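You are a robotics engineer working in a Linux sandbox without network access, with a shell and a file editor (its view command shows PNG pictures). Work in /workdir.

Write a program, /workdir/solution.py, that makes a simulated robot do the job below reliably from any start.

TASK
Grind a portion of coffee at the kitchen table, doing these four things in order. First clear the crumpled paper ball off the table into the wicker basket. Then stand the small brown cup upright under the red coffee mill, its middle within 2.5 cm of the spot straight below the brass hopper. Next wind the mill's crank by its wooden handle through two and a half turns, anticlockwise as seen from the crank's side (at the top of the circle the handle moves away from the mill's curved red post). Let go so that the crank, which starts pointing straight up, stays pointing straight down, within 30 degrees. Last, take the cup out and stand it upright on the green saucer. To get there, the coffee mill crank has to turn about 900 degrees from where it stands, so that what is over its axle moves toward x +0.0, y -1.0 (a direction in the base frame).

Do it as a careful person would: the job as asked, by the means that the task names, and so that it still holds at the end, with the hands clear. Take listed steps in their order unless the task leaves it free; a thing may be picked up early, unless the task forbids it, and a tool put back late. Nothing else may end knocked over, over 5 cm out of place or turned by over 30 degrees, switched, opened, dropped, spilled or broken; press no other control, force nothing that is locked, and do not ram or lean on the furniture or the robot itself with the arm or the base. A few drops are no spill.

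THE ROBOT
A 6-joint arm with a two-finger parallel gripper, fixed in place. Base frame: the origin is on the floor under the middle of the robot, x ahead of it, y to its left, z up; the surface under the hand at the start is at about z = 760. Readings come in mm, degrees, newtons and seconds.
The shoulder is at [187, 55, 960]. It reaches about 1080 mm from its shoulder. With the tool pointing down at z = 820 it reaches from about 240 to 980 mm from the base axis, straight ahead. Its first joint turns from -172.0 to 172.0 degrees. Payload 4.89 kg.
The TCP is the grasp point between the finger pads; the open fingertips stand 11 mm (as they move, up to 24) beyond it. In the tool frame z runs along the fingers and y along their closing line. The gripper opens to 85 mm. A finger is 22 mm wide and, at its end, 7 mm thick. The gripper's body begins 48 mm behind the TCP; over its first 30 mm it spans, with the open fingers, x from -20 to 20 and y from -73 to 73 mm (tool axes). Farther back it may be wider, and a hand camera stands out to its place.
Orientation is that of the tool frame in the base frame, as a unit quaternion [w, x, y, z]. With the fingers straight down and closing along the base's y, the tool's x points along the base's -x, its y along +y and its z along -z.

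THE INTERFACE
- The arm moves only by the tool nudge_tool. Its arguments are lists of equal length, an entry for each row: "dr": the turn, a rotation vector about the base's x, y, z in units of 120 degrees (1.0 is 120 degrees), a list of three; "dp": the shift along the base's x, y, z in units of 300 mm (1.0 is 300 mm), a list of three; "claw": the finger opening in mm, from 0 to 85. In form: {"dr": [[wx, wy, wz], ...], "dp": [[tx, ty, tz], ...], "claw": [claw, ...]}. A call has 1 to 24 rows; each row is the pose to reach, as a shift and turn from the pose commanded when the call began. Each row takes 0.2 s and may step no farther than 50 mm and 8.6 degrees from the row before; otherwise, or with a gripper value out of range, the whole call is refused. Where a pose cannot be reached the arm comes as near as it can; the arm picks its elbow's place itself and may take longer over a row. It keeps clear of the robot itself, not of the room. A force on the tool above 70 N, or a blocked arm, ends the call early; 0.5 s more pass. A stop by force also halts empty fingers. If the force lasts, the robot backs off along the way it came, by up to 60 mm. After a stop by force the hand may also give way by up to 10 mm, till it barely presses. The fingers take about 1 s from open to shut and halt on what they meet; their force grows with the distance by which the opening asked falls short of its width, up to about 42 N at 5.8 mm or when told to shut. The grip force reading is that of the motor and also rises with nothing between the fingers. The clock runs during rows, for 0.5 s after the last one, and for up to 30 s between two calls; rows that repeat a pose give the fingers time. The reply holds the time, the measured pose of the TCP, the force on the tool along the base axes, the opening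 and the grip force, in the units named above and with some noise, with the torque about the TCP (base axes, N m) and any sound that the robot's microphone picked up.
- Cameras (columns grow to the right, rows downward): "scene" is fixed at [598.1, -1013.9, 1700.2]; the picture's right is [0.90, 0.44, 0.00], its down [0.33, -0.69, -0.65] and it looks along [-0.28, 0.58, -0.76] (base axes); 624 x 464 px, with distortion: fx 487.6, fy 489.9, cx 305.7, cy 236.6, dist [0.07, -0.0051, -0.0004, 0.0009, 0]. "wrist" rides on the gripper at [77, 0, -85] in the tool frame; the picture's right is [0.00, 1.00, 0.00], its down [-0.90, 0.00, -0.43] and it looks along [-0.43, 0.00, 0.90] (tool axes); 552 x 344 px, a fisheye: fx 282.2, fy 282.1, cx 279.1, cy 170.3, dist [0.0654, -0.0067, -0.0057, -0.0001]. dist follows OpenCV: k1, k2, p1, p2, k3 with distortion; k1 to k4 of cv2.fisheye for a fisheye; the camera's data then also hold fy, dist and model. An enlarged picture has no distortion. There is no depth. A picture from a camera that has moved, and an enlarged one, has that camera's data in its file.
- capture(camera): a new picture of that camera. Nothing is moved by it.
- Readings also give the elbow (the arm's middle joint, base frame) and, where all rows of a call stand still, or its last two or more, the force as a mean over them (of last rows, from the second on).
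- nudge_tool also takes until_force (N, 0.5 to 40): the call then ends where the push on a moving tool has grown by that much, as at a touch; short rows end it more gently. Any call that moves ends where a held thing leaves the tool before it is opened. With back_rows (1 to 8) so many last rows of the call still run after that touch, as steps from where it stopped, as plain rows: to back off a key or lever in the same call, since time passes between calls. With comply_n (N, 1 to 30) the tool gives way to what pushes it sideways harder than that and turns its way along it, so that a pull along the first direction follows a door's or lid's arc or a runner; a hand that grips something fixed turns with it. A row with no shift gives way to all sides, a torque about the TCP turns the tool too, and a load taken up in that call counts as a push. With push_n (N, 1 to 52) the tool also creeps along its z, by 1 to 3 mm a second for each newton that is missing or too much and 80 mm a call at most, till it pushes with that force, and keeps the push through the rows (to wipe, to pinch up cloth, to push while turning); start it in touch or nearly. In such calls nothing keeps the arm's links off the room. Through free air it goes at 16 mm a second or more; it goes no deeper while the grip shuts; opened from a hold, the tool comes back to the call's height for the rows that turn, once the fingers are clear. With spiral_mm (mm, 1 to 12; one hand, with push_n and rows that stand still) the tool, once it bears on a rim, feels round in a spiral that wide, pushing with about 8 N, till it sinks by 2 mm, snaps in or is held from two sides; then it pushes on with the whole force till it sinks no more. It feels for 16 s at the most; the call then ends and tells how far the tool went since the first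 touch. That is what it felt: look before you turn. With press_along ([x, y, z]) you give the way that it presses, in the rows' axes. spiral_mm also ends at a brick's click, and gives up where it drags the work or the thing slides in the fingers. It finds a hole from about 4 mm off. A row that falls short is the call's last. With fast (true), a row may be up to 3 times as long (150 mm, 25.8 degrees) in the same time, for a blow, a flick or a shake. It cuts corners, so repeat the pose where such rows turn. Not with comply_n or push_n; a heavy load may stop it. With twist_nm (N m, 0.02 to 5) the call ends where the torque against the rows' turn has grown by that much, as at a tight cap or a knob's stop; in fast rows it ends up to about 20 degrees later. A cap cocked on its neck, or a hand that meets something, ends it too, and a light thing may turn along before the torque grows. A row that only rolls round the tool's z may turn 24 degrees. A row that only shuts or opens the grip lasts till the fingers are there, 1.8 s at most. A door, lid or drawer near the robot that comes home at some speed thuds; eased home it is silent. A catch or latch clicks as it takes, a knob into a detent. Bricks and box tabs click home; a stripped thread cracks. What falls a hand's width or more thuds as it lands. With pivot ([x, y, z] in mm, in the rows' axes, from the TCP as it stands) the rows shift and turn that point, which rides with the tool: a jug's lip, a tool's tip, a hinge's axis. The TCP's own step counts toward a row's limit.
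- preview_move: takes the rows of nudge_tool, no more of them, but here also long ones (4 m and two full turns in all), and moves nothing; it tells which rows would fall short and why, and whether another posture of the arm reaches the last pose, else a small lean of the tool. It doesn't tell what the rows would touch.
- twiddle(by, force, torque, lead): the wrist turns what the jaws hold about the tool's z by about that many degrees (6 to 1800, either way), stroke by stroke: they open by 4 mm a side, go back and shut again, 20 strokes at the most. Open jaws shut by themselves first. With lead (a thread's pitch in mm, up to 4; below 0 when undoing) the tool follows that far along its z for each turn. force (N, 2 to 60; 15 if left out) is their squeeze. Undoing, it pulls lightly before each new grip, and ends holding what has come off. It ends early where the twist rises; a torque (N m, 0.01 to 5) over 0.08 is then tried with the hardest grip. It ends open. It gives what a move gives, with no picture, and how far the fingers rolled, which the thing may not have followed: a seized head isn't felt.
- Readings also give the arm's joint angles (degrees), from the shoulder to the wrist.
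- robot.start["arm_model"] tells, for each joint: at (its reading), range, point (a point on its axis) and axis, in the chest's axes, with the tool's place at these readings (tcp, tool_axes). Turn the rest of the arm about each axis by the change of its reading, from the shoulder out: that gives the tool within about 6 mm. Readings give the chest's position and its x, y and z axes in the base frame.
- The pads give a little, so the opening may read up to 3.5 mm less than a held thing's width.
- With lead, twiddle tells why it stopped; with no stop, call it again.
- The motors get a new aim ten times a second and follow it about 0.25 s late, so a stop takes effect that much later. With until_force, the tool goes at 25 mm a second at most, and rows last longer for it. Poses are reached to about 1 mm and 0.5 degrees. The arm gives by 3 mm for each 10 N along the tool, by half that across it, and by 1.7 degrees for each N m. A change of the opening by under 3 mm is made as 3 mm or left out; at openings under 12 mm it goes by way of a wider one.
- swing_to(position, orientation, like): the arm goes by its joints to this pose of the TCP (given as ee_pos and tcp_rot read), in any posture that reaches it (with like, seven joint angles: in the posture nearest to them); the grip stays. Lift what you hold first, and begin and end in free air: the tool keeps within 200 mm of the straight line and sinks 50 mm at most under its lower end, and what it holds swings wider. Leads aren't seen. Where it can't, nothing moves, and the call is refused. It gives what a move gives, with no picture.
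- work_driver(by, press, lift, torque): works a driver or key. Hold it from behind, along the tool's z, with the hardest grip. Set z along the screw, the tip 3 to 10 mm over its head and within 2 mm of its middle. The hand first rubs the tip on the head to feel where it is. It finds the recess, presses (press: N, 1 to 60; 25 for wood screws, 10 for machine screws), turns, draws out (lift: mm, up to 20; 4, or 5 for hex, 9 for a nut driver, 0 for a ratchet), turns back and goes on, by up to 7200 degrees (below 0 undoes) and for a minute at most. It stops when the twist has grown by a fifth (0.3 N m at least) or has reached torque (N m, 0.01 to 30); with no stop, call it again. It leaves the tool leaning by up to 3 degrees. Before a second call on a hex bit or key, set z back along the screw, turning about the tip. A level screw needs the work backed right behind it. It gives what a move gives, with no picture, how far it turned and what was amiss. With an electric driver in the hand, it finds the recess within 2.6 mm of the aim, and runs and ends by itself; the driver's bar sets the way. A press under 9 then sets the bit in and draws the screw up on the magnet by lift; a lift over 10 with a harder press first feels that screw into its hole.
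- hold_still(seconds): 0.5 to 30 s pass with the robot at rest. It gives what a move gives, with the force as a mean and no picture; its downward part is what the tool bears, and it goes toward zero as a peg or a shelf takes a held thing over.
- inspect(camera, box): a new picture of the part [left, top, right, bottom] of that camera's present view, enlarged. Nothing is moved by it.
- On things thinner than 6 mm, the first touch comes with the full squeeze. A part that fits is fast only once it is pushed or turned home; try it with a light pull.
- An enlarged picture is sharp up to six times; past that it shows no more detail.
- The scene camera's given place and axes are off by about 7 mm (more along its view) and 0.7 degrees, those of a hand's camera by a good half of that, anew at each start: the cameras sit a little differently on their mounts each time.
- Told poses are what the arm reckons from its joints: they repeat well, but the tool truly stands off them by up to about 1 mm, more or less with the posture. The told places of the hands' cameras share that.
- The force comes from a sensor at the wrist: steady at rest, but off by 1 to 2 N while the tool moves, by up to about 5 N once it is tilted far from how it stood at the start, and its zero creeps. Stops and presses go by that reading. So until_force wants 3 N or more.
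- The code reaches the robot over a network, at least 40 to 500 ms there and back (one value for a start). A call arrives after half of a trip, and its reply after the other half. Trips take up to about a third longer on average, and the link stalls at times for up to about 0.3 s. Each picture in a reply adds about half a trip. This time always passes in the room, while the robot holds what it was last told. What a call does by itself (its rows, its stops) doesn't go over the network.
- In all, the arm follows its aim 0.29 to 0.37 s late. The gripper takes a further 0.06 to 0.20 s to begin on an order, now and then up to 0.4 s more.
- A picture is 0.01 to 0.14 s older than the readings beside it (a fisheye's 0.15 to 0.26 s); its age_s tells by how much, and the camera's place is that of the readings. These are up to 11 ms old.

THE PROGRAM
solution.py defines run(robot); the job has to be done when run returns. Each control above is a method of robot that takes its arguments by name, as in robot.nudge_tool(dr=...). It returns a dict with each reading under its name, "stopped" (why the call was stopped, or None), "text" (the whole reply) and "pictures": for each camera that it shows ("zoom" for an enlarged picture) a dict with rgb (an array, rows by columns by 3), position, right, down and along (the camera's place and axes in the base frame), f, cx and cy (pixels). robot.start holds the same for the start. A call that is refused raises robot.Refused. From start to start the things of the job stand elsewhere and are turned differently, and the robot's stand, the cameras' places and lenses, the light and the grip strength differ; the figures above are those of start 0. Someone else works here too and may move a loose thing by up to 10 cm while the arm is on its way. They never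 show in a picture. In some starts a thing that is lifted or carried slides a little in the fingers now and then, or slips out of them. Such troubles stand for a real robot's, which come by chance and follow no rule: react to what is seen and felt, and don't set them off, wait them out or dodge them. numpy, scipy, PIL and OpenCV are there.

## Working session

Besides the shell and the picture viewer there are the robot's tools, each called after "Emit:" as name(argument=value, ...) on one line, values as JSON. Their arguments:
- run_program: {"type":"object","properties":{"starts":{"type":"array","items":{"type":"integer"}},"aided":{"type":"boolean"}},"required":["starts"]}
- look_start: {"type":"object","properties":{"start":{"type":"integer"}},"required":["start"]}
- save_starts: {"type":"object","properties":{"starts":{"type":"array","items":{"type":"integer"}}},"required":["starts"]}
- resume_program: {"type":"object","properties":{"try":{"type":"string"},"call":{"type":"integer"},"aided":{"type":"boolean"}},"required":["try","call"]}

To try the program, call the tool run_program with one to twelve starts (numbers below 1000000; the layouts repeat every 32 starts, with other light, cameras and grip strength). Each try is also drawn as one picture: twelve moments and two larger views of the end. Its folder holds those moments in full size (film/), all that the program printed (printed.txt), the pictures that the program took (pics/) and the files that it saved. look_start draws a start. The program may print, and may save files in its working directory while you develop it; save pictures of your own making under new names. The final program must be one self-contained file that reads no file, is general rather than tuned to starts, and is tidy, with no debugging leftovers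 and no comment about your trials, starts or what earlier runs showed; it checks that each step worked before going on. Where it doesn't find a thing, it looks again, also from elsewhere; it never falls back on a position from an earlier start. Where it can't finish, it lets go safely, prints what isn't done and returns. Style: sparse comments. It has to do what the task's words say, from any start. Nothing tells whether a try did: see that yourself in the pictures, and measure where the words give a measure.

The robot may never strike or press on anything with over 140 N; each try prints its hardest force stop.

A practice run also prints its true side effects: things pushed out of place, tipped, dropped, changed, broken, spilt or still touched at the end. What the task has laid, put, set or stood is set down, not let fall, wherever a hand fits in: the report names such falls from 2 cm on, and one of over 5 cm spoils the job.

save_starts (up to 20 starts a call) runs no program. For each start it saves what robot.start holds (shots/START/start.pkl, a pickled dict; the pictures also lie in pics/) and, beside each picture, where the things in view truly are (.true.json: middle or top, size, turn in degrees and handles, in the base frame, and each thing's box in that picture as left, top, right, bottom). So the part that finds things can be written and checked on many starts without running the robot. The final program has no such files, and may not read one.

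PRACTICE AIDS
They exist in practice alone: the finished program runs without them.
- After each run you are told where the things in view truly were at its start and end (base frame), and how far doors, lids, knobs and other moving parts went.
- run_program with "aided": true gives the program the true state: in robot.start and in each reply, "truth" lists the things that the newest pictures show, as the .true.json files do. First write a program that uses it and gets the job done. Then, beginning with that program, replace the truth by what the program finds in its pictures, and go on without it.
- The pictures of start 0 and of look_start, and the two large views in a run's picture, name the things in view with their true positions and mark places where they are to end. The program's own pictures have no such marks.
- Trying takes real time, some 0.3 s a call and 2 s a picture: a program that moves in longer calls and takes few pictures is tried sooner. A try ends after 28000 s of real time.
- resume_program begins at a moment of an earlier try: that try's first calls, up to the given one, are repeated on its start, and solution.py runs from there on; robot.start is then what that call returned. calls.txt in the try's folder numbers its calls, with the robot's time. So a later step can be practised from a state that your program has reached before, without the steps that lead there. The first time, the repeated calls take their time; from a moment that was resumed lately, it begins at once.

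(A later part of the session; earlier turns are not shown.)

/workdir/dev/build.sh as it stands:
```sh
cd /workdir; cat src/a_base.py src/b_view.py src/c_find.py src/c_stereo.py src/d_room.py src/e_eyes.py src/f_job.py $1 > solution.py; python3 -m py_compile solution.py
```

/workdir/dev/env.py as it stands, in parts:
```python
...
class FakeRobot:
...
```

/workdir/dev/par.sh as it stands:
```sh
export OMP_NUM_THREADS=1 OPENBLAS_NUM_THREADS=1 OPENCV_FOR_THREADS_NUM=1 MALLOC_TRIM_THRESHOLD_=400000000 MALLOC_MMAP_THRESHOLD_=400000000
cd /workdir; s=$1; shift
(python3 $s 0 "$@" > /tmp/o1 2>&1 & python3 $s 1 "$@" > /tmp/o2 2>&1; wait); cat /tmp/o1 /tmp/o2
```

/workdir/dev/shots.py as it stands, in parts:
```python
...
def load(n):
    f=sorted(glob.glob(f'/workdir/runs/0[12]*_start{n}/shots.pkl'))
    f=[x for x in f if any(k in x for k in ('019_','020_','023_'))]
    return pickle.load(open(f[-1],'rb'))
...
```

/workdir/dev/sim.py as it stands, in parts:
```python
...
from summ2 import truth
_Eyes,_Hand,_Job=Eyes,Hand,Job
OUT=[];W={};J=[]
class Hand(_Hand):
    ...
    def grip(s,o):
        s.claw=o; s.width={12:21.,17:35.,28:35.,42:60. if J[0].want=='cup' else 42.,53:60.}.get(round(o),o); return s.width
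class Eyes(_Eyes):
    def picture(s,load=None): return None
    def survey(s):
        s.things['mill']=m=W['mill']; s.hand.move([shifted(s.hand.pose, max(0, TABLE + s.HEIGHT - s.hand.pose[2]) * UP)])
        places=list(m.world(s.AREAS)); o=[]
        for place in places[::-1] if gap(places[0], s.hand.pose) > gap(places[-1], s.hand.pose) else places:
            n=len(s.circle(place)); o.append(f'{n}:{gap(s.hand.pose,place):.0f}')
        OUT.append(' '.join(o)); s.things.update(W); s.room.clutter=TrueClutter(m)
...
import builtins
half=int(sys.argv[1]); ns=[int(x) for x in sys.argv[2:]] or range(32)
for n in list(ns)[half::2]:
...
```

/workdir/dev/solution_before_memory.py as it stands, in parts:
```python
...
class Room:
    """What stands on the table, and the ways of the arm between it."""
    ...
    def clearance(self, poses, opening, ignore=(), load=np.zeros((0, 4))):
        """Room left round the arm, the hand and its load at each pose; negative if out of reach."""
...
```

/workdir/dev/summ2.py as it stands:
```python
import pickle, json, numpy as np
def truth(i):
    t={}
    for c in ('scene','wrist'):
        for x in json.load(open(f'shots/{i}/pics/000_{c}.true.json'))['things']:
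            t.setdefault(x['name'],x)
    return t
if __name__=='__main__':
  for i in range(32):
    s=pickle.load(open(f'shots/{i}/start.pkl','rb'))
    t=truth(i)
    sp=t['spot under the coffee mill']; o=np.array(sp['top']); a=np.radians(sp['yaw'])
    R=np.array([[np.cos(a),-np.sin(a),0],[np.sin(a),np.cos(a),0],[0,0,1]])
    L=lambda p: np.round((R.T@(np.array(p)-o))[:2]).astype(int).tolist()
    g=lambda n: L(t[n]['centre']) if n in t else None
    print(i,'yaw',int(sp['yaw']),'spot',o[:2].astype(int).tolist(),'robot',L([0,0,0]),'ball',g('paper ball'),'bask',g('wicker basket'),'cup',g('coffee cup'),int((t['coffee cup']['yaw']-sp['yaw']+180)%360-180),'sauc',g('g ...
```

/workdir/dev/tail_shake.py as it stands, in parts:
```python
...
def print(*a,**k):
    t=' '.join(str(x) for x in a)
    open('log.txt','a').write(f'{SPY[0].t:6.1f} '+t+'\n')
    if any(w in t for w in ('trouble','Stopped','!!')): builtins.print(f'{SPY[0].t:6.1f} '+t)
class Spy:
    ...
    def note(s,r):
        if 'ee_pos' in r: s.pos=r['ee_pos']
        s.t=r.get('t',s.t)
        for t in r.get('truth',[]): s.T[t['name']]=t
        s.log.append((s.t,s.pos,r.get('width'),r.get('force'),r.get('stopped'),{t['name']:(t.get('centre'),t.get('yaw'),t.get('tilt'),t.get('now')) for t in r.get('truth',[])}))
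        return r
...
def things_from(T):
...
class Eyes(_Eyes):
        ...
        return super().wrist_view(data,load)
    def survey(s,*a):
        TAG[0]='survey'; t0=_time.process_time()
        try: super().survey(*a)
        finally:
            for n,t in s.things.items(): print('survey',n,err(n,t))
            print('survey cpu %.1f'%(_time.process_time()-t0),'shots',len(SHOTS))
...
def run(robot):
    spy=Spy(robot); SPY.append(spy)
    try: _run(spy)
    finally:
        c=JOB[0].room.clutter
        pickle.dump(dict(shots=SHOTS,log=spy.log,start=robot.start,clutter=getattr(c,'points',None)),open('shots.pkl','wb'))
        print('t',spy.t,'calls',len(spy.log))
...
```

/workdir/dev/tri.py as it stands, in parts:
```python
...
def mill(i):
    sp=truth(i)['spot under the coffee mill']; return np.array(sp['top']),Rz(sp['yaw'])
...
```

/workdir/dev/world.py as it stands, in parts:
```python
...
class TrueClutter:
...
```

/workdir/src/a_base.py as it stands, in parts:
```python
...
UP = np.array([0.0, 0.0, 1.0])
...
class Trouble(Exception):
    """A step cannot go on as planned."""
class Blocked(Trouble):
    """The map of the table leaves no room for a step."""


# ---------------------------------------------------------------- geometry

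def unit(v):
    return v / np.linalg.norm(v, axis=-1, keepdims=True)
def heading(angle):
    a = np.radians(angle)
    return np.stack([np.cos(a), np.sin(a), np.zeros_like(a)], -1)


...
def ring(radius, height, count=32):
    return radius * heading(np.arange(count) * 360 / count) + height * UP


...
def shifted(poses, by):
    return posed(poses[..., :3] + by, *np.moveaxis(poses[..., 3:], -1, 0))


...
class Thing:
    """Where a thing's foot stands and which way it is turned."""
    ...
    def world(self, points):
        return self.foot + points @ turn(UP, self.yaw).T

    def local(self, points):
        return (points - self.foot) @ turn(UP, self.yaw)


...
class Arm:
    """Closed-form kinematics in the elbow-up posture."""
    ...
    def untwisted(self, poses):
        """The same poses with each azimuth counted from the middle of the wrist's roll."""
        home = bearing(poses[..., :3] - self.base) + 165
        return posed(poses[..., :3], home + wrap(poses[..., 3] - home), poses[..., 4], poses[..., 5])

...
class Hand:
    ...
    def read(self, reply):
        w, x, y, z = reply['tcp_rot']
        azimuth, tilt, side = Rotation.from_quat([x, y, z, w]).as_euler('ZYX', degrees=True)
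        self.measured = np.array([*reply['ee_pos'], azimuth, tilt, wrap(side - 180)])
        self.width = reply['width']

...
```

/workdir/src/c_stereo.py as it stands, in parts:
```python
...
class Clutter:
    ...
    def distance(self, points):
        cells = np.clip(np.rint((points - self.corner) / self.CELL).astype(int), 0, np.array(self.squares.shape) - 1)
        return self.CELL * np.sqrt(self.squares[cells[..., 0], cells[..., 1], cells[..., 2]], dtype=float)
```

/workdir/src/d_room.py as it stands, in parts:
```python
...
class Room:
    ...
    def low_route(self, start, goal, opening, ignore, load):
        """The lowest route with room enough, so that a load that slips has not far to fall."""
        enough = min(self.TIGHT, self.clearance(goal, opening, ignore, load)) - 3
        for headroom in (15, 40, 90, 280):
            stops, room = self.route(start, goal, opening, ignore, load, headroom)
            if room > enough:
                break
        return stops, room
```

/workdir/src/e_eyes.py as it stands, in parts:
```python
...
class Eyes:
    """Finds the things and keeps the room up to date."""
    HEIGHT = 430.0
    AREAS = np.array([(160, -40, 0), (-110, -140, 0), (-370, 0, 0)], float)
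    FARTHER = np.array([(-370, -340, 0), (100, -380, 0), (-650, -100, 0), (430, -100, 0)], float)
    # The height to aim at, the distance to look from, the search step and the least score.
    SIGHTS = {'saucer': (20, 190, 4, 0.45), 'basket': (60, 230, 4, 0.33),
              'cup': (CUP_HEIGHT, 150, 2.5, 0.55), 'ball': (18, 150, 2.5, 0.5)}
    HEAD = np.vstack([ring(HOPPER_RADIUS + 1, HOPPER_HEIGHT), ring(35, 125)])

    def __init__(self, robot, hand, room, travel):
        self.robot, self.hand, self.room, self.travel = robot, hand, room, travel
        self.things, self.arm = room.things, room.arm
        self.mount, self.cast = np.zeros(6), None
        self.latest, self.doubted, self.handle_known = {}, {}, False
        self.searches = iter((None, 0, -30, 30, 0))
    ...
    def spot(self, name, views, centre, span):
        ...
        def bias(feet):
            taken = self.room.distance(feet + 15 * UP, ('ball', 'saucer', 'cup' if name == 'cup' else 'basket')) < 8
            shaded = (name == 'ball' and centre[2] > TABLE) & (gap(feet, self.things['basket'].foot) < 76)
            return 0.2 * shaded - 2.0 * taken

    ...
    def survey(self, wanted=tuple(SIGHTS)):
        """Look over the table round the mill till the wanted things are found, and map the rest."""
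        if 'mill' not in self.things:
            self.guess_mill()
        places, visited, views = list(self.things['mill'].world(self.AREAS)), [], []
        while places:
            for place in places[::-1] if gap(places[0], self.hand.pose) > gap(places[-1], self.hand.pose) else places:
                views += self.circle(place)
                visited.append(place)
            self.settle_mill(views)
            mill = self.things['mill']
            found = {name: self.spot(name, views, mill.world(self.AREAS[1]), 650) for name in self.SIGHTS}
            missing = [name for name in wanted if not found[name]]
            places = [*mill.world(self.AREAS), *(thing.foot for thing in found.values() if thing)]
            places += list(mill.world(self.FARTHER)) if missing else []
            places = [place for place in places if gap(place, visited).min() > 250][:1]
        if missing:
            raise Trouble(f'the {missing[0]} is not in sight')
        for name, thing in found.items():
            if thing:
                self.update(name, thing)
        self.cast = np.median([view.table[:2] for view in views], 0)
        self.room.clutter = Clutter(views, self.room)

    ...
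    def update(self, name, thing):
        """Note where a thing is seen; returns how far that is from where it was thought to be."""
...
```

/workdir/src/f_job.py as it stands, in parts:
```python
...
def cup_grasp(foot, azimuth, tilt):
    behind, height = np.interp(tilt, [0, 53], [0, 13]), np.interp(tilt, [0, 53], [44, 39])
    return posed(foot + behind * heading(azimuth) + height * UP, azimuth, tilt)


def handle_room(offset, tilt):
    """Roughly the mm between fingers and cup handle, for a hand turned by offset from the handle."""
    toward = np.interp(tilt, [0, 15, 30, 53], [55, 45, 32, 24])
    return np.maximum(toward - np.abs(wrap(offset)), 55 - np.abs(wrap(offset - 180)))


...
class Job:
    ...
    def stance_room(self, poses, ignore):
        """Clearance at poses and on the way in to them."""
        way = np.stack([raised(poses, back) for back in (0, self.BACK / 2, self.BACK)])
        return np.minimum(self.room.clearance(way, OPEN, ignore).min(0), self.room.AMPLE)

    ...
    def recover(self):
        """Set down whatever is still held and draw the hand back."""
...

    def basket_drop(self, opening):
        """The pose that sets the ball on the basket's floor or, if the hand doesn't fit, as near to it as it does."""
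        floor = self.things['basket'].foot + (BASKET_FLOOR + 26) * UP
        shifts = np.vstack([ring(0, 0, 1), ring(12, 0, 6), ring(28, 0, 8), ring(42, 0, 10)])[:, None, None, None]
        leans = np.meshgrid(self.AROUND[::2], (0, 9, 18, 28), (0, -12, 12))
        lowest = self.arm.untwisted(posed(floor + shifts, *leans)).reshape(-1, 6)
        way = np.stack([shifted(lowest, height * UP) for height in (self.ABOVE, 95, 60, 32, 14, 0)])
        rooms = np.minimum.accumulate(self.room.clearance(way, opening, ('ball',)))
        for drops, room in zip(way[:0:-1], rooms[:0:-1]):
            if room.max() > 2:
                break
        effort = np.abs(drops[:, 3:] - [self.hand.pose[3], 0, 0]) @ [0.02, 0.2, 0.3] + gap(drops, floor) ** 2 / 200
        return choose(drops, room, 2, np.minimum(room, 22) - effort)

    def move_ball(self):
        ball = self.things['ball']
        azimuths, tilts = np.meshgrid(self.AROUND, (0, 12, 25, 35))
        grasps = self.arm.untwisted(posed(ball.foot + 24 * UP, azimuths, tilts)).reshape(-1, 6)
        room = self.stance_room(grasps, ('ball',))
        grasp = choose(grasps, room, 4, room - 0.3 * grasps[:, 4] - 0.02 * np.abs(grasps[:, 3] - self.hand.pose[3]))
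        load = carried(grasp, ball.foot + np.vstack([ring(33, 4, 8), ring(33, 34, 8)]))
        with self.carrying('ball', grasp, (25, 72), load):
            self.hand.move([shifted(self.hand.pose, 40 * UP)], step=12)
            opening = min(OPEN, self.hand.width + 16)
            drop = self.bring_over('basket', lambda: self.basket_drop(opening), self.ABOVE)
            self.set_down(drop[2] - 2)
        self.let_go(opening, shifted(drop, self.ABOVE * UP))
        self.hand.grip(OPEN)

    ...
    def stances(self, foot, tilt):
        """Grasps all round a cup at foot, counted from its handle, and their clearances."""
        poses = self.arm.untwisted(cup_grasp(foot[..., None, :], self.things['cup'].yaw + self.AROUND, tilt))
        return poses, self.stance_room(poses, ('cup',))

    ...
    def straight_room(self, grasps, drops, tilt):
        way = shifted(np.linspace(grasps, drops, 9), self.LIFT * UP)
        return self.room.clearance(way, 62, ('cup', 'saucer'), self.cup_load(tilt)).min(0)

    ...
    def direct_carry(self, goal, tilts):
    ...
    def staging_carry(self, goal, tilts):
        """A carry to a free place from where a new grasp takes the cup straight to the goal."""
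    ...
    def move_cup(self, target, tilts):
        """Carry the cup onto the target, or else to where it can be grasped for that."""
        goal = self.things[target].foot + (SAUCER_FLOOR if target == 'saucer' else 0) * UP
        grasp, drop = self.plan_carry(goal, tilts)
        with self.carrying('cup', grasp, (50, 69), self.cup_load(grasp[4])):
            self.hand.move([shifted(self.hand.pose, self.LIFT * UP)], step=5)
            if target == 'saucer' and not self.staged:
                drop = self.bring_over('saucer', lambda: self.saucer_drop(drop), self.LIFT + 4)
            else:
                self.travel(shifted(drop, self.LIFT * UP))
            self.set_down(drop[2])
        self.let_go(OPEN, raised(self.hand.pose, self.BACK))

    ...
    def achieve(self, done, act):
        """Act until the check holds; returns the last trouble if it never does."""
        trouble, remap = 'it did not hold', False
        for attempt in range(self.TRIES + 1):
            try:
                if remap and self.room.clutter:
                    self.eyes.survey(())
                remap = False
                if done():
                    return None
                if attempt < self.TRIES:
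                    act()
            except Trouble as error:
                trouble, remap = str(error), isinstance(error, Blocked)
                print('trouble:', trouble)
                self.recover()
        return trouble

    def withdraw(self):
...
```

```bash
cd /workdir && for s in 3 5; do echo == $s; grep -v '   fit\|cup yaw' runs/033_start$s/log.txt | sed -n '8,200p' | awk '$1>95 && $1<225' | cut -c1-130; done; echo == 1;  grep -v '   fit\|cup yaw' runs/033_start1/log.txt | awk '$1>235 && $1<470' | cut -c1-130
```

```text
== 3
  98.4       match ball 1 score 0.99
  98.4 look ball True at [-228. -287.    0.] err [ 1.4 -3.5  0. ] yaw -117 tilt 0 shot 20
  98.4 shake ball [38. 17.  0.]
 101.6       match ball 1 score 0.83
 101.6 confirm ball at [-189. -302.    0.] err [39.4 13.5  0. ] yaw -117 tilt 0 BIG shot 21
 101.6 trouble: the ball has moved
 110.8       match basket 1 score 0.70
 110.8 look basket True at [-325.   41.    0.] err [-4.6  3.   0. ] yaw -134 tilt 0 shot 22
 115.2       match ball 1 score 1.00
 117.6       match ball 1 score 1.00
 117.6 look ball True at [-230. -286.    0.] err [-0.6 -4.   0. ] yaw -117 tilt 0 shot 24
 120.1       match ball 1 score 1.00
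 120.1       match ball 2 score 1.00
 120.1 confirm ball at [-230. -286.    0.] err [-0.6 -4.   0. ] yaw -117 tilt 0 shot 25
 127.7   take ball az 183 tilt 0.0 delta -132 width 40.0
 132.1 slip ball [-249. -210.  113.]
 136.2 trouble: slipped
 145.5       match basket 1 score 0.70
 145.5 look basket True at [-322.   38.    0.] err [-0.6  3.   0. ] yaw -134 tilt 0 shot 26
 149.3       match ball 1 score 0.93
 149.3 look ball True at [-253. -220.    0.] err [ 5.   4.2 16. ] yaw -167 tilt 90 shot 27
 151.8       match ball 1 score 0.97
 151.8       match ball 2 score 0.95
 151.8 confirm ball at [-251. -219.    0.] err [ 5.   6.7 16. ] yaw -167 tilt 90 shot 28
 157.7   take ball az 183 tilt 0.0 delta -135 width 19.6
 157.7 trouble: the ball is not in the grip
 167.7       match basket 1 score 0.76
 170.2       match basket 1 score 0.73
 170.2 look basket True at [-356.   -7.    0.] err [ 0.4 -2.   0. ] yaw -133 tilt 0 shot 30
 173.9       match ball 1 score 0.83
 173.9 look ball True at [-271. -217.    0.] err [ 1.   6.2 16. ] yaw 155 tilt 90 shot 31
 176.4       match ball 1 score 0.91
 176.4       match ball 2 score 0.87
 176.4 confirm ball at [-267. -217.    0.] err [ 3.5  8.7 16. ] yaw 155 tilt 90 shot 32
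 182.3   take ball az 183 tilt 0.0 delta -135 width 23.6
 182.3 trouble: the ball is not in the grip
 192.6       match basket 1 score 0.74
 192.6 look basket True at [-356.   -7.    0.] err [ 0.4 -2.   0. ] yaw -133 tilt 0 shot 33
 196.3       match ball 1 score 0.86
 196.3 look ball True at [-269. -215.    0.] err [ 3.   6.7 16. ] yaw 153 tilt 90 shot 34
 198.8       match ball 1 score 0.90
 198.8       match ball 2 score 0.88
 198.8 confirm ball at [-269. -215.    0.] err [ 3.   6.7 16. ] yaw 153 tilt 90 shot 35
 204.8   take ball az 183 tilt 0.0 delta -135 width 24.0
 204.8 trouble: the ball is not in the grip
 214.8       match basket 1 score 0.74
 214.8 look basket True at [-356.   -7.    0.] err [ 0.4 -2.   0. ] yaw -133 tilt 0 shot 36
 218.5       match ball 1 score 0.84
 218.5 look ball True at [-267. -213.    0.] err [ 3.   8.2 16. ] yaw 151 tilt 90 shot 37
 221.0       match ball 1 score 0.90
 221.0       match ball 2 score 0.87
 221.0 confirm ball at [-267. -213.    0.] err [ 3.   8.2 16. ] yaw 151 tilt 90 shot 38
== 5
  99.8       match ball 1 score 0.99
  99.8 look ball True at [-255. -325.    0.] err [-3.1 -4.   0. ] yaw 21 tilt 0 shot 20
  99.8 shake ball [24. 37.  0.]
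 102.5       match ball 1 score 0.93
 102.5 confirm ball at [-218. -349.    0.] err [20.9 33.4  0. ] yaw 21 tilt 0 BIG shot 21
 102.5 trouble: the ball has moved
 112.7       match basket 1 score 0.65
 112.7 look basket True at [-418.   52.    0.] err [ 1.9 -0.   0. ] yaw -99 tilt 0 shot 22
 117.8       match ball 1 score 0.99
 120.4       match ball 1 score 0.99
 120.4 look ball True at [-253. -324.    0.] err [-4.1 -1.6  0. ] yaw 21 tilt 0 shot 24
 123.1       match ball 1 score 0.97
 123.1       match ball 2 score 0.98
 123.1 confirm ball at [-253. -324.    0.] err [-4.1 -1.6  0. ] yaw 21 tilt 0 shot 25
 130.9   take ball az 174 tilt 0.0 delta -96 width 40.7
 136.8 slip ball [-320. -164.  156.]
 141.0 trouble: slipped
 150.8       match basket 1 score 0.65
 150.8 look basket True at [-418.   56.    0.] err [-2.1 -0.   0. ] yaw -99 tilt 0 shot 26
 156.4       match ball 1 score 0.54
 156.4 look ball True at [-307. -156.    0.] err [ 5.1 -6.3 16. ] yaw -60 tilt 90 shot 27
 159.0       match ball 1 score 0.53
 159.0 confirm ball at [-307. -156.    0.] err [ 5.1 -6.3 16. ] yaw -60 tilt 90 shot 28
 159.0 trouble: the ball has moved
 168.0       match basket 1 score 0.76
 168.0 look basket True at [-422.   52.    0.] err [ 1.9 -4.   0. ] yaw -99 tilt 0 shot 29
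 171.8       match ball 1 score 0.55
 171.8 look ball True at [-312. -166.    0.] err [ 15.1 -11.3  16. ] yaw -60 tilt 90 BIG shot 30
 175.6       match ball 1 score 0.45
 175.6 confirm ball at [-312. -166.    0.] err [ 15.1 -11.3  16. ] yaw -60 tilt 90 BIG shot 31
 175.6 trouble: the ball has moved
 184.6       match basket 1 score 0.74
 184.6 look basket True at [-418.   52.    0.] err [ 1.9 -0.   0. ] yaw -99 tilt 0 shot 32
 188.4       match ball 1 score 0.55
 188.4 look ball True at [-305. -159.    0.] err [ 7.6 -3.8 16. ] yaw -60 tilt 90 shot 33
 191.6       match ball 1 score 0.45
 191.6 confirm ball at [-305. -159.    0.] err [ 7.6 -3.8 16. ] yaw -60 tilt 90 shot 34
 191.6 trouble: the ball has moved
 200.6       match basket 1 score 0.72
 200.6 look basket True at [-422.   52.    0.] err [ 1.9 -4.   0. ] yaw -99 tilt 0 shot 35
 204.4       match ball 1 score 0.54
 204.4 look ball True at [-307. -156.    0.] err [ 5.1 -6.3 16. ] yaw -60 tilt 90 shot 36
 205.9 confirm ball at [-307. -156.    0.] err [ 5.1 -6.3 16. ] yaw -60 tilt 90 shot 36
 212.6   take ball az 30 tilt 0.0 delta 130 width 31.5
 214.1 shake basket [-27.  16.   0.]
 221.4       match basket 1 score 0.69
 221.4 still basket False at [-418.   55.    0.] err [-0.8 -0.4  0. ] yaw -99 tilt 0 shot 37 !!
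 224.9       match basket 1 score 0.74
 224.9 still basket True at [-418.   55.    0.] err [-0.8 -0.4  0. ] yaw -99 tilt 0 shot 38 
== 1
 241.3       match cup 1 score 0.33
 241.3 confirm cup at [-95.  60.   0.] err [51.2 28.2  0. ] yaw -4 tilt 0 BIG shot 41
 241.3 trouble: the cup has moved
 249.0       match cup 1 score 0.93
 251.7 look cup True at [-81. 116.   0.] err [ 1.8 -1.4  0. ] yaw -1 tilt 0 shot 43
 255.7 confirm cup at [-81. 116.   0.] err [ 1.7 -1.3  0. ] yaw -1 tilt 0 shot 44
 262.6   take cup az 183 tilt 53.0 delta 12 width 59.6
 265.7 slip cup [-65.  74.  70.]
 268.4 trouble: slipped
 278.5       match cup 1 score 0.33
 284.2       match cup 1 score 0.48
 291.1       match cup 1 score 0.40
 291.1 look cup False at [-53.  76.   0.] err [-42.1  -1.6  32. ] yaw 50 tilt 79 BIG shot 47
 353.3       match mill 18 score 0.87
 353.3       match mill 18 score 0.89
 353.3       match saucer 18 score 0.80
 353.3       match saucer 18 score 0.82
 353.3       match basket 18 score 0.61
 353.3       match cup 18 score 0.60
 353.3       match ball 18 score 0.80
 377.9       match mill 24 score 0.91
 377.9       match mill 24 score 0.92
 377.9       match saucer 24 score 0.79
 377.9       match saucer 24 score 0.81
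 377.9       match basket 24 score 0.63
 377.9       match cup 24 score 0.59
 377.9       match ball 24 score 0.81
 404.4       match mill 30 score 0.83
 404.4       match mill 30 score 0.84
 404.4       match saucer 30 score 0.82
 404.4       match saucer 30 score 0.82
 404.4       match basket 30 score 0.61
 404.4       match cup 30 score 0.60
 404.4       match ball 30 score 0.81
 434.0       match mill 36 score 0.82
 434.0       match mill 36 score 0.84
 434.0       match saucer 36 score 0.80
 434.0       match saucer 36 score 0.81
 434.0       match basket 36 score 0.61
 434.0       match cup 36 score 0.60
 434.0       match ball 36 score 0.79
 466.8       match mill 42 score 0.85
 466.8       match mill 42 score 0.87
 466.8       match saucer 42 score 0.79
 466.8       match saucer 42 score 0.80
 466.8       match basket 42 score 0.59
 466.8       match cup 42 score 0.58
 466.8       match ball 42 score 0.77
 466.8 survey mill at [0. 0. 0.] err [ 1.2 -0.2  0. ] yaw -0 tilt 0
 466.8 survey saucer at [ 130. -156.    0.] err [2.6 0.8 0. ] yaw -135 tilt 0
 466.8 survey basket at [-381.   62.    0.] err [ 1.7 -0.9  0. ] yaw -138 tilt 0
 466.8 survey cup at [-52.  76.   0.] err [-42.1  -1.6  32. ] yaw 50 tilt 79 BIG
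 466.8 survey ball at [-403.   48.    9.] err [-0.1 -0.3  3. ] yaw 3 tilt 0
 466.8 survey cpu 39.3 shots 90
 466.8 trouble: the cup is not in sight
```

View /workdir/runs/033_start3/film.png

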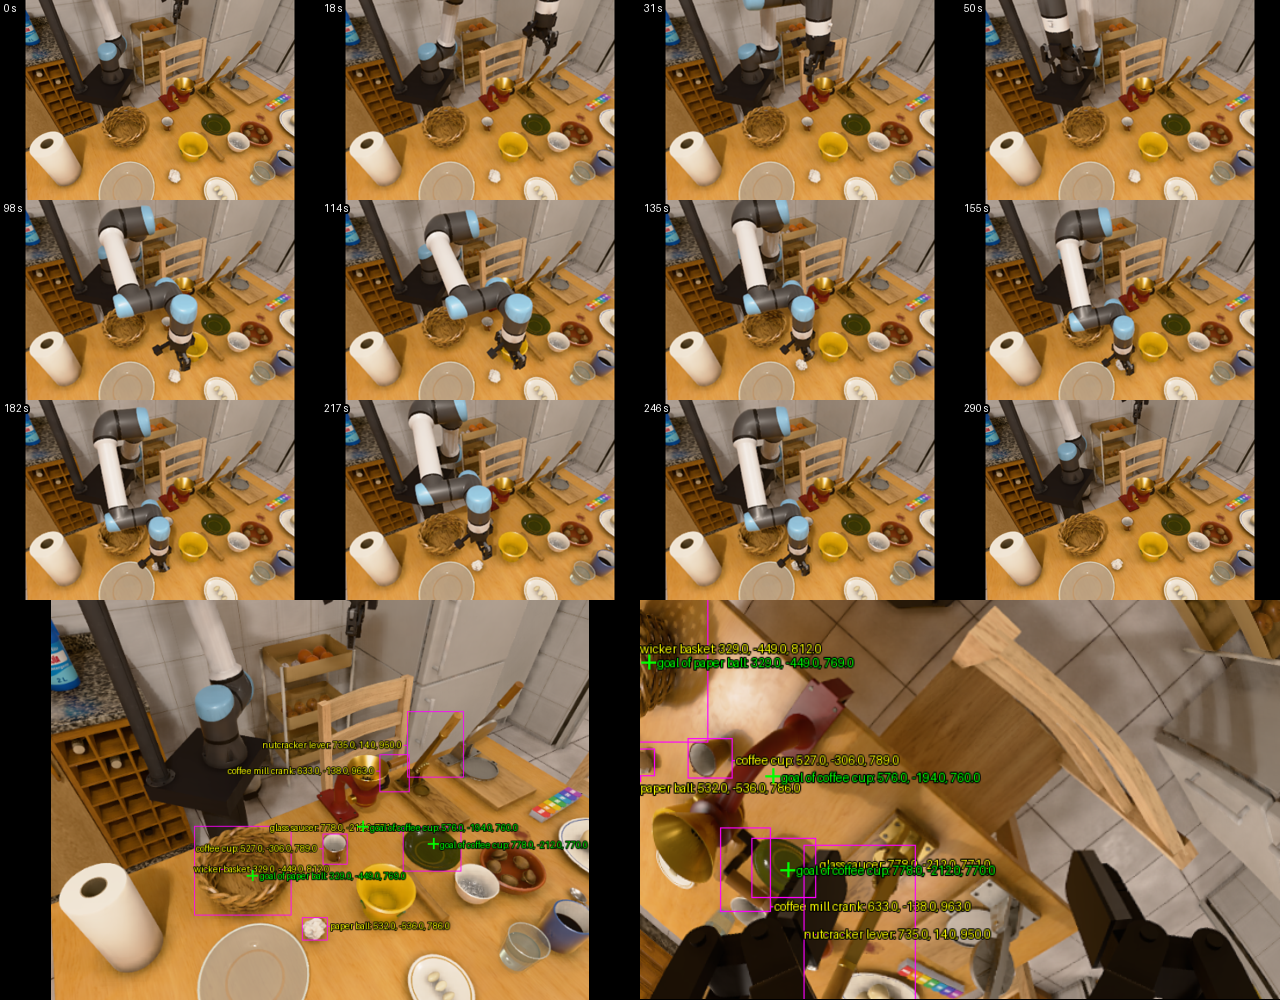

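```bash
cd /workdir && python3 - <<'EOF'
import pickle,numpy as np
np.set_printoptions(suppress=True,precision=0,linewidth=200)
d=pickle.load(open('runs/033_start1/shots.pkl','rb'))
for t,pos,w,f,st,T in d['log']:
    if 259<t<279: print(round(t,1),np.array(pos),w,f,st,T.get('coffee cup'))
d=pickle.load(open('runs/033_start3/shots.pkl','rb'))
for t,pos,w,f,st,T in d['log']:
    if 144<t<171: print(round(t,1),np.array(pos),w,f,st,T.get('wicker basket'))
EOF
grep -h 'slip cup' runs/033_start*/log.txt
```

```text
259.2 [216. 465. 799.] 85.2 [-1.3, -1.8, 0.2] None ([211.0, 465.0, 789.0], -53.0, 0, None)
261.1 [216. 464. 800.] 59.6 [-1.1, -1.8, 0.9] None ([212.0, 466.0, 789.0], -54.0, 0, None)
262.6 [216. 464. 799.] 59.6 [-1.3, -1.9, -0.2] None ([212.0, 466.0, 789.0], -54.0, 0, None)
264.1 [215. 464. 815.] 59.6 [-0.7, -1.9, -1.5] None ([211.0, 466.0, 805.0], -54.0, 0, None)
265.7 [225. 514. 830.] 59.6 [-1.0, -2.2, -1.1] None ([220.0, 515.0, 820.0], -49.0, 0, None)
266.8 [225. 514. 830.] 73.6 [-1.2, -2.0, -0.4] None ([254.0, 512.0, 783.0], -100.0, 76, None)
268.4 [225. 514. 830.] 73.6 [-1.4, -2.1, -0.4] None ([255.0, 512.0, 781.0], -100.0, 79, None)
269.5 [225. 514. 830.] 85.2 [-1.0, -2.0, -0.1] None ([255.0, 512.0, 781.0], -100.0, 79, None)
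272.7 [225. 514. 892.] 85.2 [-0.9, -1.7, -0.2] None ([255.0, 512.0, 781.0], -100.0, 79, None)
273.6 [225. 514. 892.] 85.2 [-1.2, -1.9, -0.4] None ([255.0, 512.0, 781.0], -100.0, 79, None)
277.4 [215. 522. 969.] 85.2 [-0.2, 0.3, -0.4] None ([255.0, 512.0, 781.0], -100.0, 79, None)
278.5 [215. 522. 969.] 85.2 [-0.1, 0.0, -0.6] None ([255.0, 512.0, 781.0], -100.0, 79, None)
278.5 [215. 522. 969.] None None None ([255.0, 512.0, 781.0], -100.0, 79, None)
144.4 [ 317. -394. 1050.] 85.2 [0.2, 0.2, -0.1] None ([322.0, -398.0, 812.0], 134.0, 0, None)
145.5 [ 318. -394. 1050.] 85.2 [0.4, 0.1, -0.5] None ([322.0, -398.0, 812.0], 134.0, 0, None)
145.5 [ 318. -394. 1050.] None None None ([322.0, -398.0, 812.0], 134.0, 0, None)
148.3 [ 548. -519.  928.] 85.2 [-0.1, 0.2, 0.5] None ([322.0, -398.0, 812.0], 134.0, 0, None)
149.3 [ 548. -519.  928.] 85.2 [0.1, 0.1, 0.1] None ([322.0, -398.0, 812.0], 134.0, 0, None)
149.3 [ 548. -519.  928.] None None None ([322.0, -398.0, 812.0], 134.0, 0, None)
150.7 [ 553. -529.  846.] 85.2 [0.3, 0.2, -0.1] None ([322.0, -398.0, 812.0], 134.0, 0, None)
151.8 [ 553. -529.  846.] 85.2 [0.2, -0.1, -0.5] None ([322.0, -398.0, 812.0], 134.0, 0, None)
151.8 [ 553. -529.  846.] None None None ([322.0, -398.0, 812.0], 134.0, 0, None)
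155.2 [ 553. -526.  784.] 85.2 [0.3, 0.6, 0.0] None ([322.0, -398.0, 812.0], 134.0, 0, None)
157.7 [ 553. -526.  784.] 19.6 [-0.3, 0.5, -0.3] None ([322.0, -398.0, 812.0], 134.0, 0, None)
158.9 [ 553. -526.  784.] 49.6 [0.1, 0.5, -0.3] None ([322.0, -398.0, 812.0], 134.0, 0, None)
162.1 [ 553. -526.  846.] 49.6 [0.2, 0.3, -0.3] None ([322.0, -398.0, 812.0], 134.0, 0, None)
163.6 [ 553. -526.  846.] 85.2 [0.1, 0.4, -0.2] None ([322.0, -398.0, 812.0], 134.0, 0, None)
166.7 [ 321. -395. 1050.] 85.2 [0.3, -0.4, -0.7] None ([329.0, -449.0, 812.0], 133.0, 0, None)
167.7 [ 322. -395. 1050.] 85.2 [0.3, 0.2, -1.2] None ([329.0, -449.0, 812.0], 133.0, 0, None)
167.7 [ 322. -395. 1050.] None None None ([329.0, -449.0, 812.0], 133.0, 0, None)
169.2 [ 326. -451. 1050.] 85.2 [0.0, 0.3, -0.6] None ([329.0, -449.0, 812.0], 133.0, 0, None)
170.2 [ 326. -451. 1050.] 85.2 [-0.4, 0.2, -0.6] None ([329.0, -449.0, 812.0], 133.0, 0, None)
170.2 [ 326. -451. 1050.] None None None ([329.0, -449.0, 812.0], 133.0, 0, None)
 244.1 slip cup [-51. -65.  59.]
 265.7 slip cup [-65.  74.  70.]
 257.0 slip cup [-53.  24.  70.]
 248.8 slip cup [-83. -52.  59.]
 286.1 slip cup [-136.   48.   70.]
```

```bash
cd /workdir && python3 - <<'EOF'
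def sub(f,a,b):
    s=open(f).read(); assert s.count(a)==1,(f,a,s.count(a)); open(f,'w').write(s.replace(a,b))
sub('src/a_base.py','''    """The map of the table leaves no room for a step."""
''','''    """The map of the table leaves no room for a step."""


class Lost(Trouble):
    """A search of the whole table has not found a thing."""
''')
f='src/e_eyes.py'
sub(f,"raise Trouble(f'the {missing[0]} is not in sight')","raise Lost(f'the {missing[0]} is nowhere in sight')")
sub(f,"'ball': (18, 150, 2.5, 0.5)}","'ball': (18, 150, 2.5, 0.4)}")
sub(f,"0.2 * shaded","0.12 * shaded")
sub('src/d_room.py',"for headroom in (15, 40, 90, 280):","for headroom in (0, 15, 40, 90, 280):")
f='src/f_job.py'
sub(f,"(25, 72), load","(12, 72), load")
sub(f,"self.LIFT + 4)","self.LIFT + 10)")
sub(f,'''        trouble, remap = 'it did not hold', False
        for attempt in range(self.TRIES + 1):
            try:
                if remap and self.room.clutter:
                    self.eyes.survey(())
                remap = False
                if done():
                    return None
                if attempt < self.TRIES:
                    act()
            except Trouble as error:
                trouble, remap = str(error), isinstance(error, Blocked)
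                print('trouble:', trouble)
                self.recover()
        return trouble
''','''        trouble, remap, losses = 'it did not hold', False, 0
        for attempt in range(self.TRIES + 1):
            try:
                if remap and self.room.clutter:
                    self.eyes.survey(())
                remap = False
                if done():
                    return None
                if attempt < self.TRIES:
                    act()
            except Trouble as error:
                trouble, remap = str(error), isinstance(error, Blocked)
                print('trouble:', trouble)
                self.recover()
                losses += isinstance(error, Lost)
                if losses == 2:
                    break
        return trouble
''')
EOF
sh dev/build.sh dev/tail_shake.py; sed -i 's/def basket_drop(self, opening)/&/' src/f_job.py; sed -i 's/{12:21.,17:35.,28:35./{12:21.,4:35.,28:35./' dev/sim.py; time sh dev/par.sh dev/sim.py 0 1 3 7 13 17 18 22 25 28
```

```text
0 6:52 6:40 6:40 [b t0 az36 r28 -6,-10 t0 r14] [c t12 az273 r16 -60,-40 t12 r10] [c t53 az225 r11 0,0 t53 r18] [c t53 az225 r18 -40,-40 t53 r17] [c t25 az225 r20 130,-155 t25 r17] ok 15s
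3 6:40 6:40 6:40 [b t0 az171 r28 6,10 t0 r14] [c t12 az255 r28 -100,-20 t12 r29] [c t53 az225 r19 0,0 t53 r18] [c t53 az219 r18 -100,-40 t53 r17] [c t12 az237 r28 130,-156 t12 r17] ok 15s
13 6:40 6:40 6:40 [b t0 az174 r28 6,10 t0 r14] [c t53 az233 r28 0,0 t53 r18] [c t53 az221 r18 -100,-40 t53 r38] [c t12 az221 r28 130,-155 t12 r17] ok 13s
18 6:80 6:40 6:40 [b t0 az168 r28 28,0 t9 r5] [c t53 az243 r24 0,0 t53 r18] [c t53 az225 r18 -100,-40 t53 r30] [c t12 az219 r28 130,-155 t12 r17] ok 14s
25 6:40 6:40 6:40 [b t0 az150 r28 6,10 t0 r14] [c t12 az241 r17 -80,-40 t12 r22] [c t53 az211 r20 0,0 t53 r18] [c t53 az223 r18 -100,-40 t53 r15] [c t12 az205 r27 130,-155 t12 r17] ok 21s
1 6:40 6:40 6:10 [b t12 az195 r28 -12,0 t0 r14] [c t53 az172 r21 0,0 t53 r18] [c t53 az220 r18 -120,-40 t53 r31] [c t12 az226 r28 130,-154 t12 r17] ok 13s
7 6:40 6:40 6:40 [b t0 az207 r28 -12,0 t0 r14] [c t53 az187 r28 0,0 t53 r18] [c t53 az223 r18 -60,-60 t53 r35] [c t12 az217 r23 130,-156 t12 r17] ok 12s
17 6:40 6:40 6:40 [b t0 az174 r25 6,10 t0 r14] [c t12 az225 r17 -100,-20 t12 r33] [c t53 az225 r28 0,0 t53 r18] [c t53 az219 r18 -100,-40 t53 r30] [c t12 az219 r28 130,-155 t12 r17] ok 17s
22 6:18 6:40 6:40 [b t0 az198 r28 -6,10 t0 r14] [c t53 az215 r25 0,0 t53 r18] [c t53 az221 r18 -100,-40 t53 r34] [c t12 az227 r28 130,-155 t12 r17] ok 13s
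28 6:40 6:40 6:40 [b t0 az174 r28 6,10 t0 r14] [c t0 az308 r28 -140,80 t0 r33] [c t53 az218 r25 0,0 t53 r18] [c t53 az218 r18 -120,-40 t53 r35] [c t12 az206 r28 130,-155 t12 r17] ok 22s
real	1m18.143s
user	2m31.862s
sys	0m1.501s
```

```bash
cd /workdir && python3 - <<'EOF'
s=open('dev/sim.py').read()
a=s.index("half=int(sys.argv[1])")
s=s[:a].replace("def survey(s):","def survey(s,*a):\n        if a: raise Lost('resurvey')")+'''half=int(sys.argv[1]); which=sys.argv[2].split(','); seed=int(sys.argv[3]); ns=[int(x) for x in sys.argv[4:]] or range(32)
for n in list(ns)[half::2]:
    OUT.clear(); W.clear(); W.update(things_from(truth(n))); t=time.time(); rng=np.random.default_rng([n,seed])
    start=pickle.load(open(f'/workdir/shots/{n}/start.pkl','rb')); room=Room(Arm(start)); room.things=W; room.clutter=TrueClutter(W['mill']); note=[]
    for name in which:
        r=dict(cup=45,ball=30,saucer=79,basket=111)[name]; pts=np.vstack([ring(r,h,24) for h in ((5,20) if name!='basket' else (20,100))]+[ring(r/2,10,8)])
        for _ in range(500):
            f=W[name].foot+rng.uniform(40,100)*heading(rng.uniform(0,360))
            if room.distance(f+pts,(name,)).min()>12 and W['mill'].local(f)[1]<195-0.6*r:
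                W[name]=Thing(f,W[name].yaw+rng.uniform(-20,20)*(name=='cup')); break
        note.append(f'{name}{np.round(W["mill"].local(W[name].foot)[:2]).astype(int)}')
    run(FakeRobot(start))
    o=' '.join(OUT[1:]); low=[int(x) for x in __import__('re').findall(r'(?: r|way)(-?\\d+)',o)]
    if not o.endswith('ok') or 'trouble' in o or 'UNREACH' in o or 'high' in o or min(low)<6: builtins.print(n,*note,o[:330],flush=True)
'''
open('dev/sim2.py','w').write(s)
EOF
time sh dev/par.sh dev/sim2.py ball,basket,cup,saucer 1
```

```text
0 ball[-337 -369] basket[-139  115] cup[-14 -50] saucer[ 107 -118] [b t0 az108 r28 6,-10 t0 r14] trouble: no way to carry the cup trouble: resurvey trouble: no way to carry the cup trouble: resurvey Stopped (resurvey). Not done: stand the cup under the mill; wind the crank; stand the cup on the saucer
16 ball[-161 -321] basket[-363  111] cup[-195   75] saucer[ 98 -86] [b t12 az258 r24 0,-28 t9 r4] [c t25 az38 r21 -80,-0 t25 r27] [c t53 az200 r28 0,0 t53 r18] [c t53 az200 r18 -160,-80 t53 r41] [c t12 az182 r28 98,-86 t12 r17] ok
26 ball[-268 -271] basket[-396  116] cup[-186   64] saucer[  94 -108] [b t0 az186 r28 -6,-10 t0 r5] [c t53 az256 r28 0,0 t53 r18] [c t53 az214 r16 -180,-40 t53 r31] [c t12 az262 r28 94,-108 t12 r16] ok
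28 ball[-237 -288] basket[-436  110] cup[-171  163] saucer[ 76 -72] [b t0 az174 r28 6,10 t0 r14] [c t0 az125 r28 -100,80 t0 r37] [c t0 az137 r28 -100,80 t0 r37] [c t53 az155 r28 way1 trouble: no free way [c t0 az137 r28 -100,80 t0 r37] [c t0 az137 r28 -100,80 t0 r37] [c t53 az155 r28 way1 trouble: no free way [c t0 az137 r28 -100,80 t0 r37] [c t0 az137 r28 -100,80 t0 r37] Stopped (no free way). 
30 ball[-247 -162] basket[-282   65] cup[-99 136] saucer[ 65 -87] [b t0 az174 r28 6,10 t0 r14] [c t0 az57 r22 -100,-20 t0 r15] way6 [c t53 az303 r6 way5 0,0 t53 r5] [c t53 az219 r2 -60,-20 t53 r28] [c t25 az237 r15 65,-87 t25 r17] ok
9 ball[-219 -215] basket[-453   86] cup[-231  167] saucer[ 73 -76] [b t12 az147 r28 12,0 t0 r14] [c t0 az70 r28 -120,80 t0 r45] [c t0 az118 r28 -120,80 t0 r45] [c t53 az166 r28 way1 trouble: no free way [c t0 az118 r28 -120,80 t0 r45] [c t0 az118 r28 -120,80 t0 r45] [c t53 az166 r28 way1 trouble: no free way [c t0 az118 r28 -120,80 t0 r45] [c t0 az118 r28 -120,80 t0 r45] Stopped (no free way). 
17 ball[-252 -362] basket[-485   95] cup[-24 -68] saucer[110 -88] [b t12 az126 r28 6,10 t0 r14] [c t12 az259 r4 -100,-40 t12 r41] [c t53 az217 r19 0,0 t53 r18] [c t53 az217 r18 -160,-0 t53 r71] [c t25 az229 r28 110,-88 t25 r17] ok
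21 ball[-260 -289] basket[-372   46] cup[-151  114] saucer[ 64 -87] [b t0 az339 r28 -12,0 t0 r14] [c t0 az109 r28 -100,80 t0 r37] [c t53 az157 r20 way5 0,0 t53 r16] [c t53 az157 r15 -100,0 t53 r33] [c t25 az241 r28 64,-87 t25 r17] ok
23 ball[-240 -212] basket[-295   -5] cup[-113   25] saucer[ 74 -91] [b t0 az177 r28 -6,10 t0 r14] trouble: no way to carry the cup trouble: resurvey trouble: no way to carry the cup trouble: resurvey Stopped (resurvey). Not done: stand the cup under the mill; wind the crank; stand the cup on the saucer
31 ball[-206 -272] basket[-273  -20] cup[ -17 -118] saucer[ 130 -155] [b t12 az168 r28 6,10 t0 r14] trouble: no way to carry the cup trouble: resurvey trouble: no way to carry the cup trouble: resurvey Stopped (resurvey). Not done: stand the cup under the mill; wind the crank; stand the cup on the saucer
real	5m10.145s
user	9m24.258s
sys	0m2.183s
```

```bash
cd /workdir && sed -i 's/and W\[.mill.\].local(f)\[1\]<195-0.6\*r:/and W["mill"].local(f)[1]<195-0.6*r and gap(f,W["mill"].foot)>r+45:/' dev/sim2.py && (echo cup; sh dev/par.sh dev/sim2.py cup 2; echo basket,ball; sh dev/par.sh dev/sim2.py basket,ball 3;  echo saucer; sh dev/par.sh dev/sim2.py saucer 4) > /tmp/sim2.out 2>&1; cat /tmp/sim2.out
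```

```text
Still running in the background as job /tmp/bash_jobs.1000/0065ce9d5577 (pid 25472).
```

```bash
cat /tmp/sim2.out
```

```text
cup
18 cup[-208   -8] [b t0 az168 r28 28,0 t9 r5] [c t0 az310 r24 -180,-40 t0 r50] [c t53 az238 r28 0,0 t53 r18] [c t53 az220 r18 -100,-40 t53 r38] [c t12 az244 r28 130,-155 t12 r17] ok
basket,ball
0 basket[-252   26] ball[-173 -303] [b t0 az24 r20 -12,0 t0 r14] trouble: no way to carry the cup trouble: resurvey trouble: no way to carry the cup trouble: resurvey Stopped (resurvey). Not done: stand the cup under the mill; wind the crank; stand the cup on the saucer
18 basket[-409  128] ball[-153 -332] [b t0 az90 r20 20,20 t18 r2] way-50 trouble: no free way way-50 trouble: no free way way-50 trouble: no free way way-50 trouble: no free way way-50 trouble: no free way way-50 trouble: no free way way-50 trouble: no free way way-50 trouble: no free way Stopped (no free way). Not done: stand the cup under the mill; wind the crank
saucer
18 saucer[102 -99] [b t0 az168 r28 28,0 t9 r5] [c t53 az243 r24 0,0 t53 r18] [c t53 az213 r18 -140,-60 t53 r41] [c t12 az255 r28 102,-99 t12 r17] ok
```

```bash
cd /workdir && cat > /tmp/d.py <<'EOF'
import sys; sys.argv=['x','0','basket,ball','3','18']
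exec(open('/workdir/dev/sim2.py').read())
j=J[0]; p=j.hand.pose; builtins.print(p, j.things['basket'].foot, [ (h,round(float(j.room.clearance(shifted(p,h*UP),85)))) for h in range(-260,200,30)])
sys.argv=['x','0','basket,ball','3','0']
exec(open('/workdir/dev/sim2.py').read())
j=J[0]; m=j.things['mill']; builtins.print(m.local(j.things['cup'].foot), j.things['cup'].yaw-m.yaw)
for tilt in (44,48,53,58):
    g=j.arm.untwisted(cup_grasp(m.foot,m.yaw+np.arange(130,340,6.),tilt)); r=j.stance_room(g,('cup',)); builtins.print(tilt,[(int(a),int(x)) for a,x in zip(np.arange(130,340,6),r) if x>-3])
EOF
python3 /tmp/d.py | cut -c1-420
```

```text
18 basket[-409  128] ball[-153 -332] [b t0 az90 r20 20,20 t18 r2] way-50 trouble: no free way way-50 trouble: no free way way-50 trouble: no free way way-50 trouble: no free way way-50 trouble: no free way way-50 trouble: no free way way-50 trouble: no free way way-50 trouble: no free way Stopped (no free way). Not done: stand the cup under the mill; wind the crank
[  63.9  -444.7  1201.4   180.      0.11    0.  ] [ -38.6  -416.61  760.  ] [(-260, 64), (-230, 94), (-200, 226), (-170, 239), (-140, 255), (-110, 269), (-80, 269), (-50, 269), (-20, 269), (10, 269), (40, 269), (70, 269), (100, 269), (130, 269), (160, 269), (190, 269)]
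0 basket[-252   26] ball[-173 -303] [b t0 az24 r20 -12,0 t0 r14] trouble: no way to carry the cup trouble: resurvey trouble: no way to carry the cup trouble: resurvey Stopped (resurvey). Not done: stand the cup under the mill; wind the crank; stand the cup on the saucer
[-44.99 -75.2    0.  ] -63.0
44 [(202, 0), (208, 0), (214, 0), (220, 0), (226, 0), (232, 0), (238, 0), (244, 0), (250, 0), (256, 0), (262, 0), (268, 0), (274, 0), (280, 0), (322, 0), (328, 0)]
48 [(202, 0), (208, 8), (214, 8), (220, 8), (226, 8), (232, 8), (238, 7), (244, 7), (250, 3), (256, 4), (262, 8), (268, 8), (274, 8), (322, 7), (328, -2)]
53 [(202, 0), (208, 11), (214, 17), (220, 17), (226, 17), (232, 7), (262, 2), (268, 13), (274, 15)]
58 [(208, 3), (214, 16), (220, 21), (226, 21), (232, 7), (262, 2), (268, 12)]
```

```bash
cd /workdir && cat > /tmp/d.py <<'EOF'
import sys
sys.argv=['x','0','basket,ball','3','0']
exec(open('/workdir/dev/sim2.py').read())
P=builtins.print
self=j=J[0]; m=mill=j.things['mill']; cup=j.things['cup']; P(m.local(cup.foot), cup.yaw-m.yaw)
for tilt in (0,12,25,38,53):
    g,r=j.stances(cup.foot,tilt); r=np.minimum(r,handle_room(j.AROUND,tilt)); P(tilt,[(int((a-m.yaw)%360),int(x)) for a,x in zip(g[:,3],r) if x>0])
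goal=m.foot; tilts=j.FLAT
P(j.direct_carry(goal,tilts)); P(j.staging_carry(goal,tilts))
places = mill.world(np.mgrid[-200:101:20, -140:81:20, 0:1].reshape(3, -1).T.astype(float))
free=self.room.distance(places + 15 * UP, ('cup',)) > 60
ready = np.full((len(places), len(self.AROUND)), -1e3)
for tilt in tilts:
    drops, drop_room = self.stances(goal, tilt)
    for k in np.flatnonzero(drop_room > min(drop_room.max(), self.ENOUGH) - 3):
        grasps = cup_grasp(places, drops[k, 3], tilt)
        room = np.minimum(self.stance_room(grasps, ('cup',)), self.straight_room(grasps, drops[k], tilt) + 3)
        fit = handle_room(self.AROUND[k] - self.AROUND, tilt) - 6
        ready = np.maximum(ready, np.minimum(np.minimum(room, drop_room[k])[:, None], fit))
P(np.where(free,ready.max(1),-99).reshape(16,12).T[::-1].astype(int))
EOF
python3 /tmp/d.py | cut -c1-420
```

```text
0 basket[-252   26] ball[-173 -303] [b t0 az24 r20 -12,0 t0 r14] trouble: no way to carry the cup trouble: resurvey trouble: no way to carry the cup trouble: resurvey Stopped (resurvey). Not done: stand the cup under the mill; wind the crank; stand the cup on the saucer
[-44.99 -75.2    0.  ] -63.0
0 []
12 [(309, 4), (315, 3), (321, 1), (159, 1), (165, 4), (171, 1), (255, 5), (261, 11), (267, 17), (273, 16), (279, 14)]
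25 [(309, 8), (315, 10), (321, 7), (327, 2)]
38 [(315, 1), (321, 3)]
53 []
(-1000.0, None, None)
(np.float64(-2.6760025024414062), array([ 429.34, -524.53,  801.64,  -45.  ,   25.  ,    0.  ]), array([ 572.2 , -450.72,  801.64,  291.  ,   25.  ,    0.  ]))
[[-99 -99 -99 -99 -99 -99 -99 -99 -99 -99 -99 -99 -99 -99 -99   2]
 [-99 -99 -99 -99 -99 -99 -99 -99 -99 -99 -99 -99 -99 -99 -99   3]
 [-99 -99 -99 -99 -99 -99 -99 -99 -99 -99 -99 -99 -99 -99 -99  -3]
 [-99 -99 -99 -99 -99 -99 -27 -99 -99 -99 -99 -99 -99 -99  -3   0]
 [-99 -99 -99 -99 -99 -99 -27 -22  -3  12  17  10  -3   0  -3  10]
 [-99 -99 -99 -99 -99 -99 -26 -12   4  13  17  15   7   1  -1 -99]
 [-99 -99 -99 -99 -99 -24 -19  -2   8  16  16  15   9 -99 -99 -99]
 [-99 -99 -99 -99 -99 -21 -12  -7  -4  -2   4   0 -99 -99 -99 -99]
 [-99 -99 -99 -99 -17 -15 -18 -17 -13 -13 -10 -99 -99 -99 -99 -99]
 [-99 -99 -99 -14 -99 -99 -99 -99 -25 -18 -27 -99 -99 -99 -99 -99]
 [-99  -5 -99 -99 -99 -99 -99 -99 -99 -99 -99 -99 -99 -99 -99 -99]
 [ -8 -99 -99 -99 -99 -99 -99 -99 -99 -99 -99 -99 -99 -99 -99 -99]]
```

```bash
cd /workdir && cat > /tmp/d.py <<'EOF'
import sys
src=open('/workdir/dev/sim2.py').read()
for F in ('(53,50)','(53,48)'):
    sys.argv=['x','0','basket,ball','3','0']
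    exec(src.replace("_Eyes,_Hand,_Job=","Job.FLAT=%s\n_Eyes,_Hand,_Job="%F).replace("or min(low)<6","or 1"))
    del print
EOF
python3 /tmp/d.py | cut -c1-420
```

```text
0 basket[-252   26] ball[-173 -303] [b t0 az24 r20 -12,0 t0 r14] [c t50 az321 r1 0,0 t50 r5] [c t50 az273 r12 20,-60 t50 r17] [c t25 az213 r11 way7 130,-155 t25 r17] ok
0 basket[-252   26] ball[-173 -303] [b t0 az24 r20 -12,0 t0 r14] trouble: no way to carry the cup trouble: resurvey trouble: no way to carry the cup trouble: resurvey Stopped (resurvey). Not done: stand the cup under the mill; wind the crank; stand the cup on the saucer
```

```bash
cd /workdir && sh dev/build.sh dev/tail_shake.py
```

```text
(no output)
```

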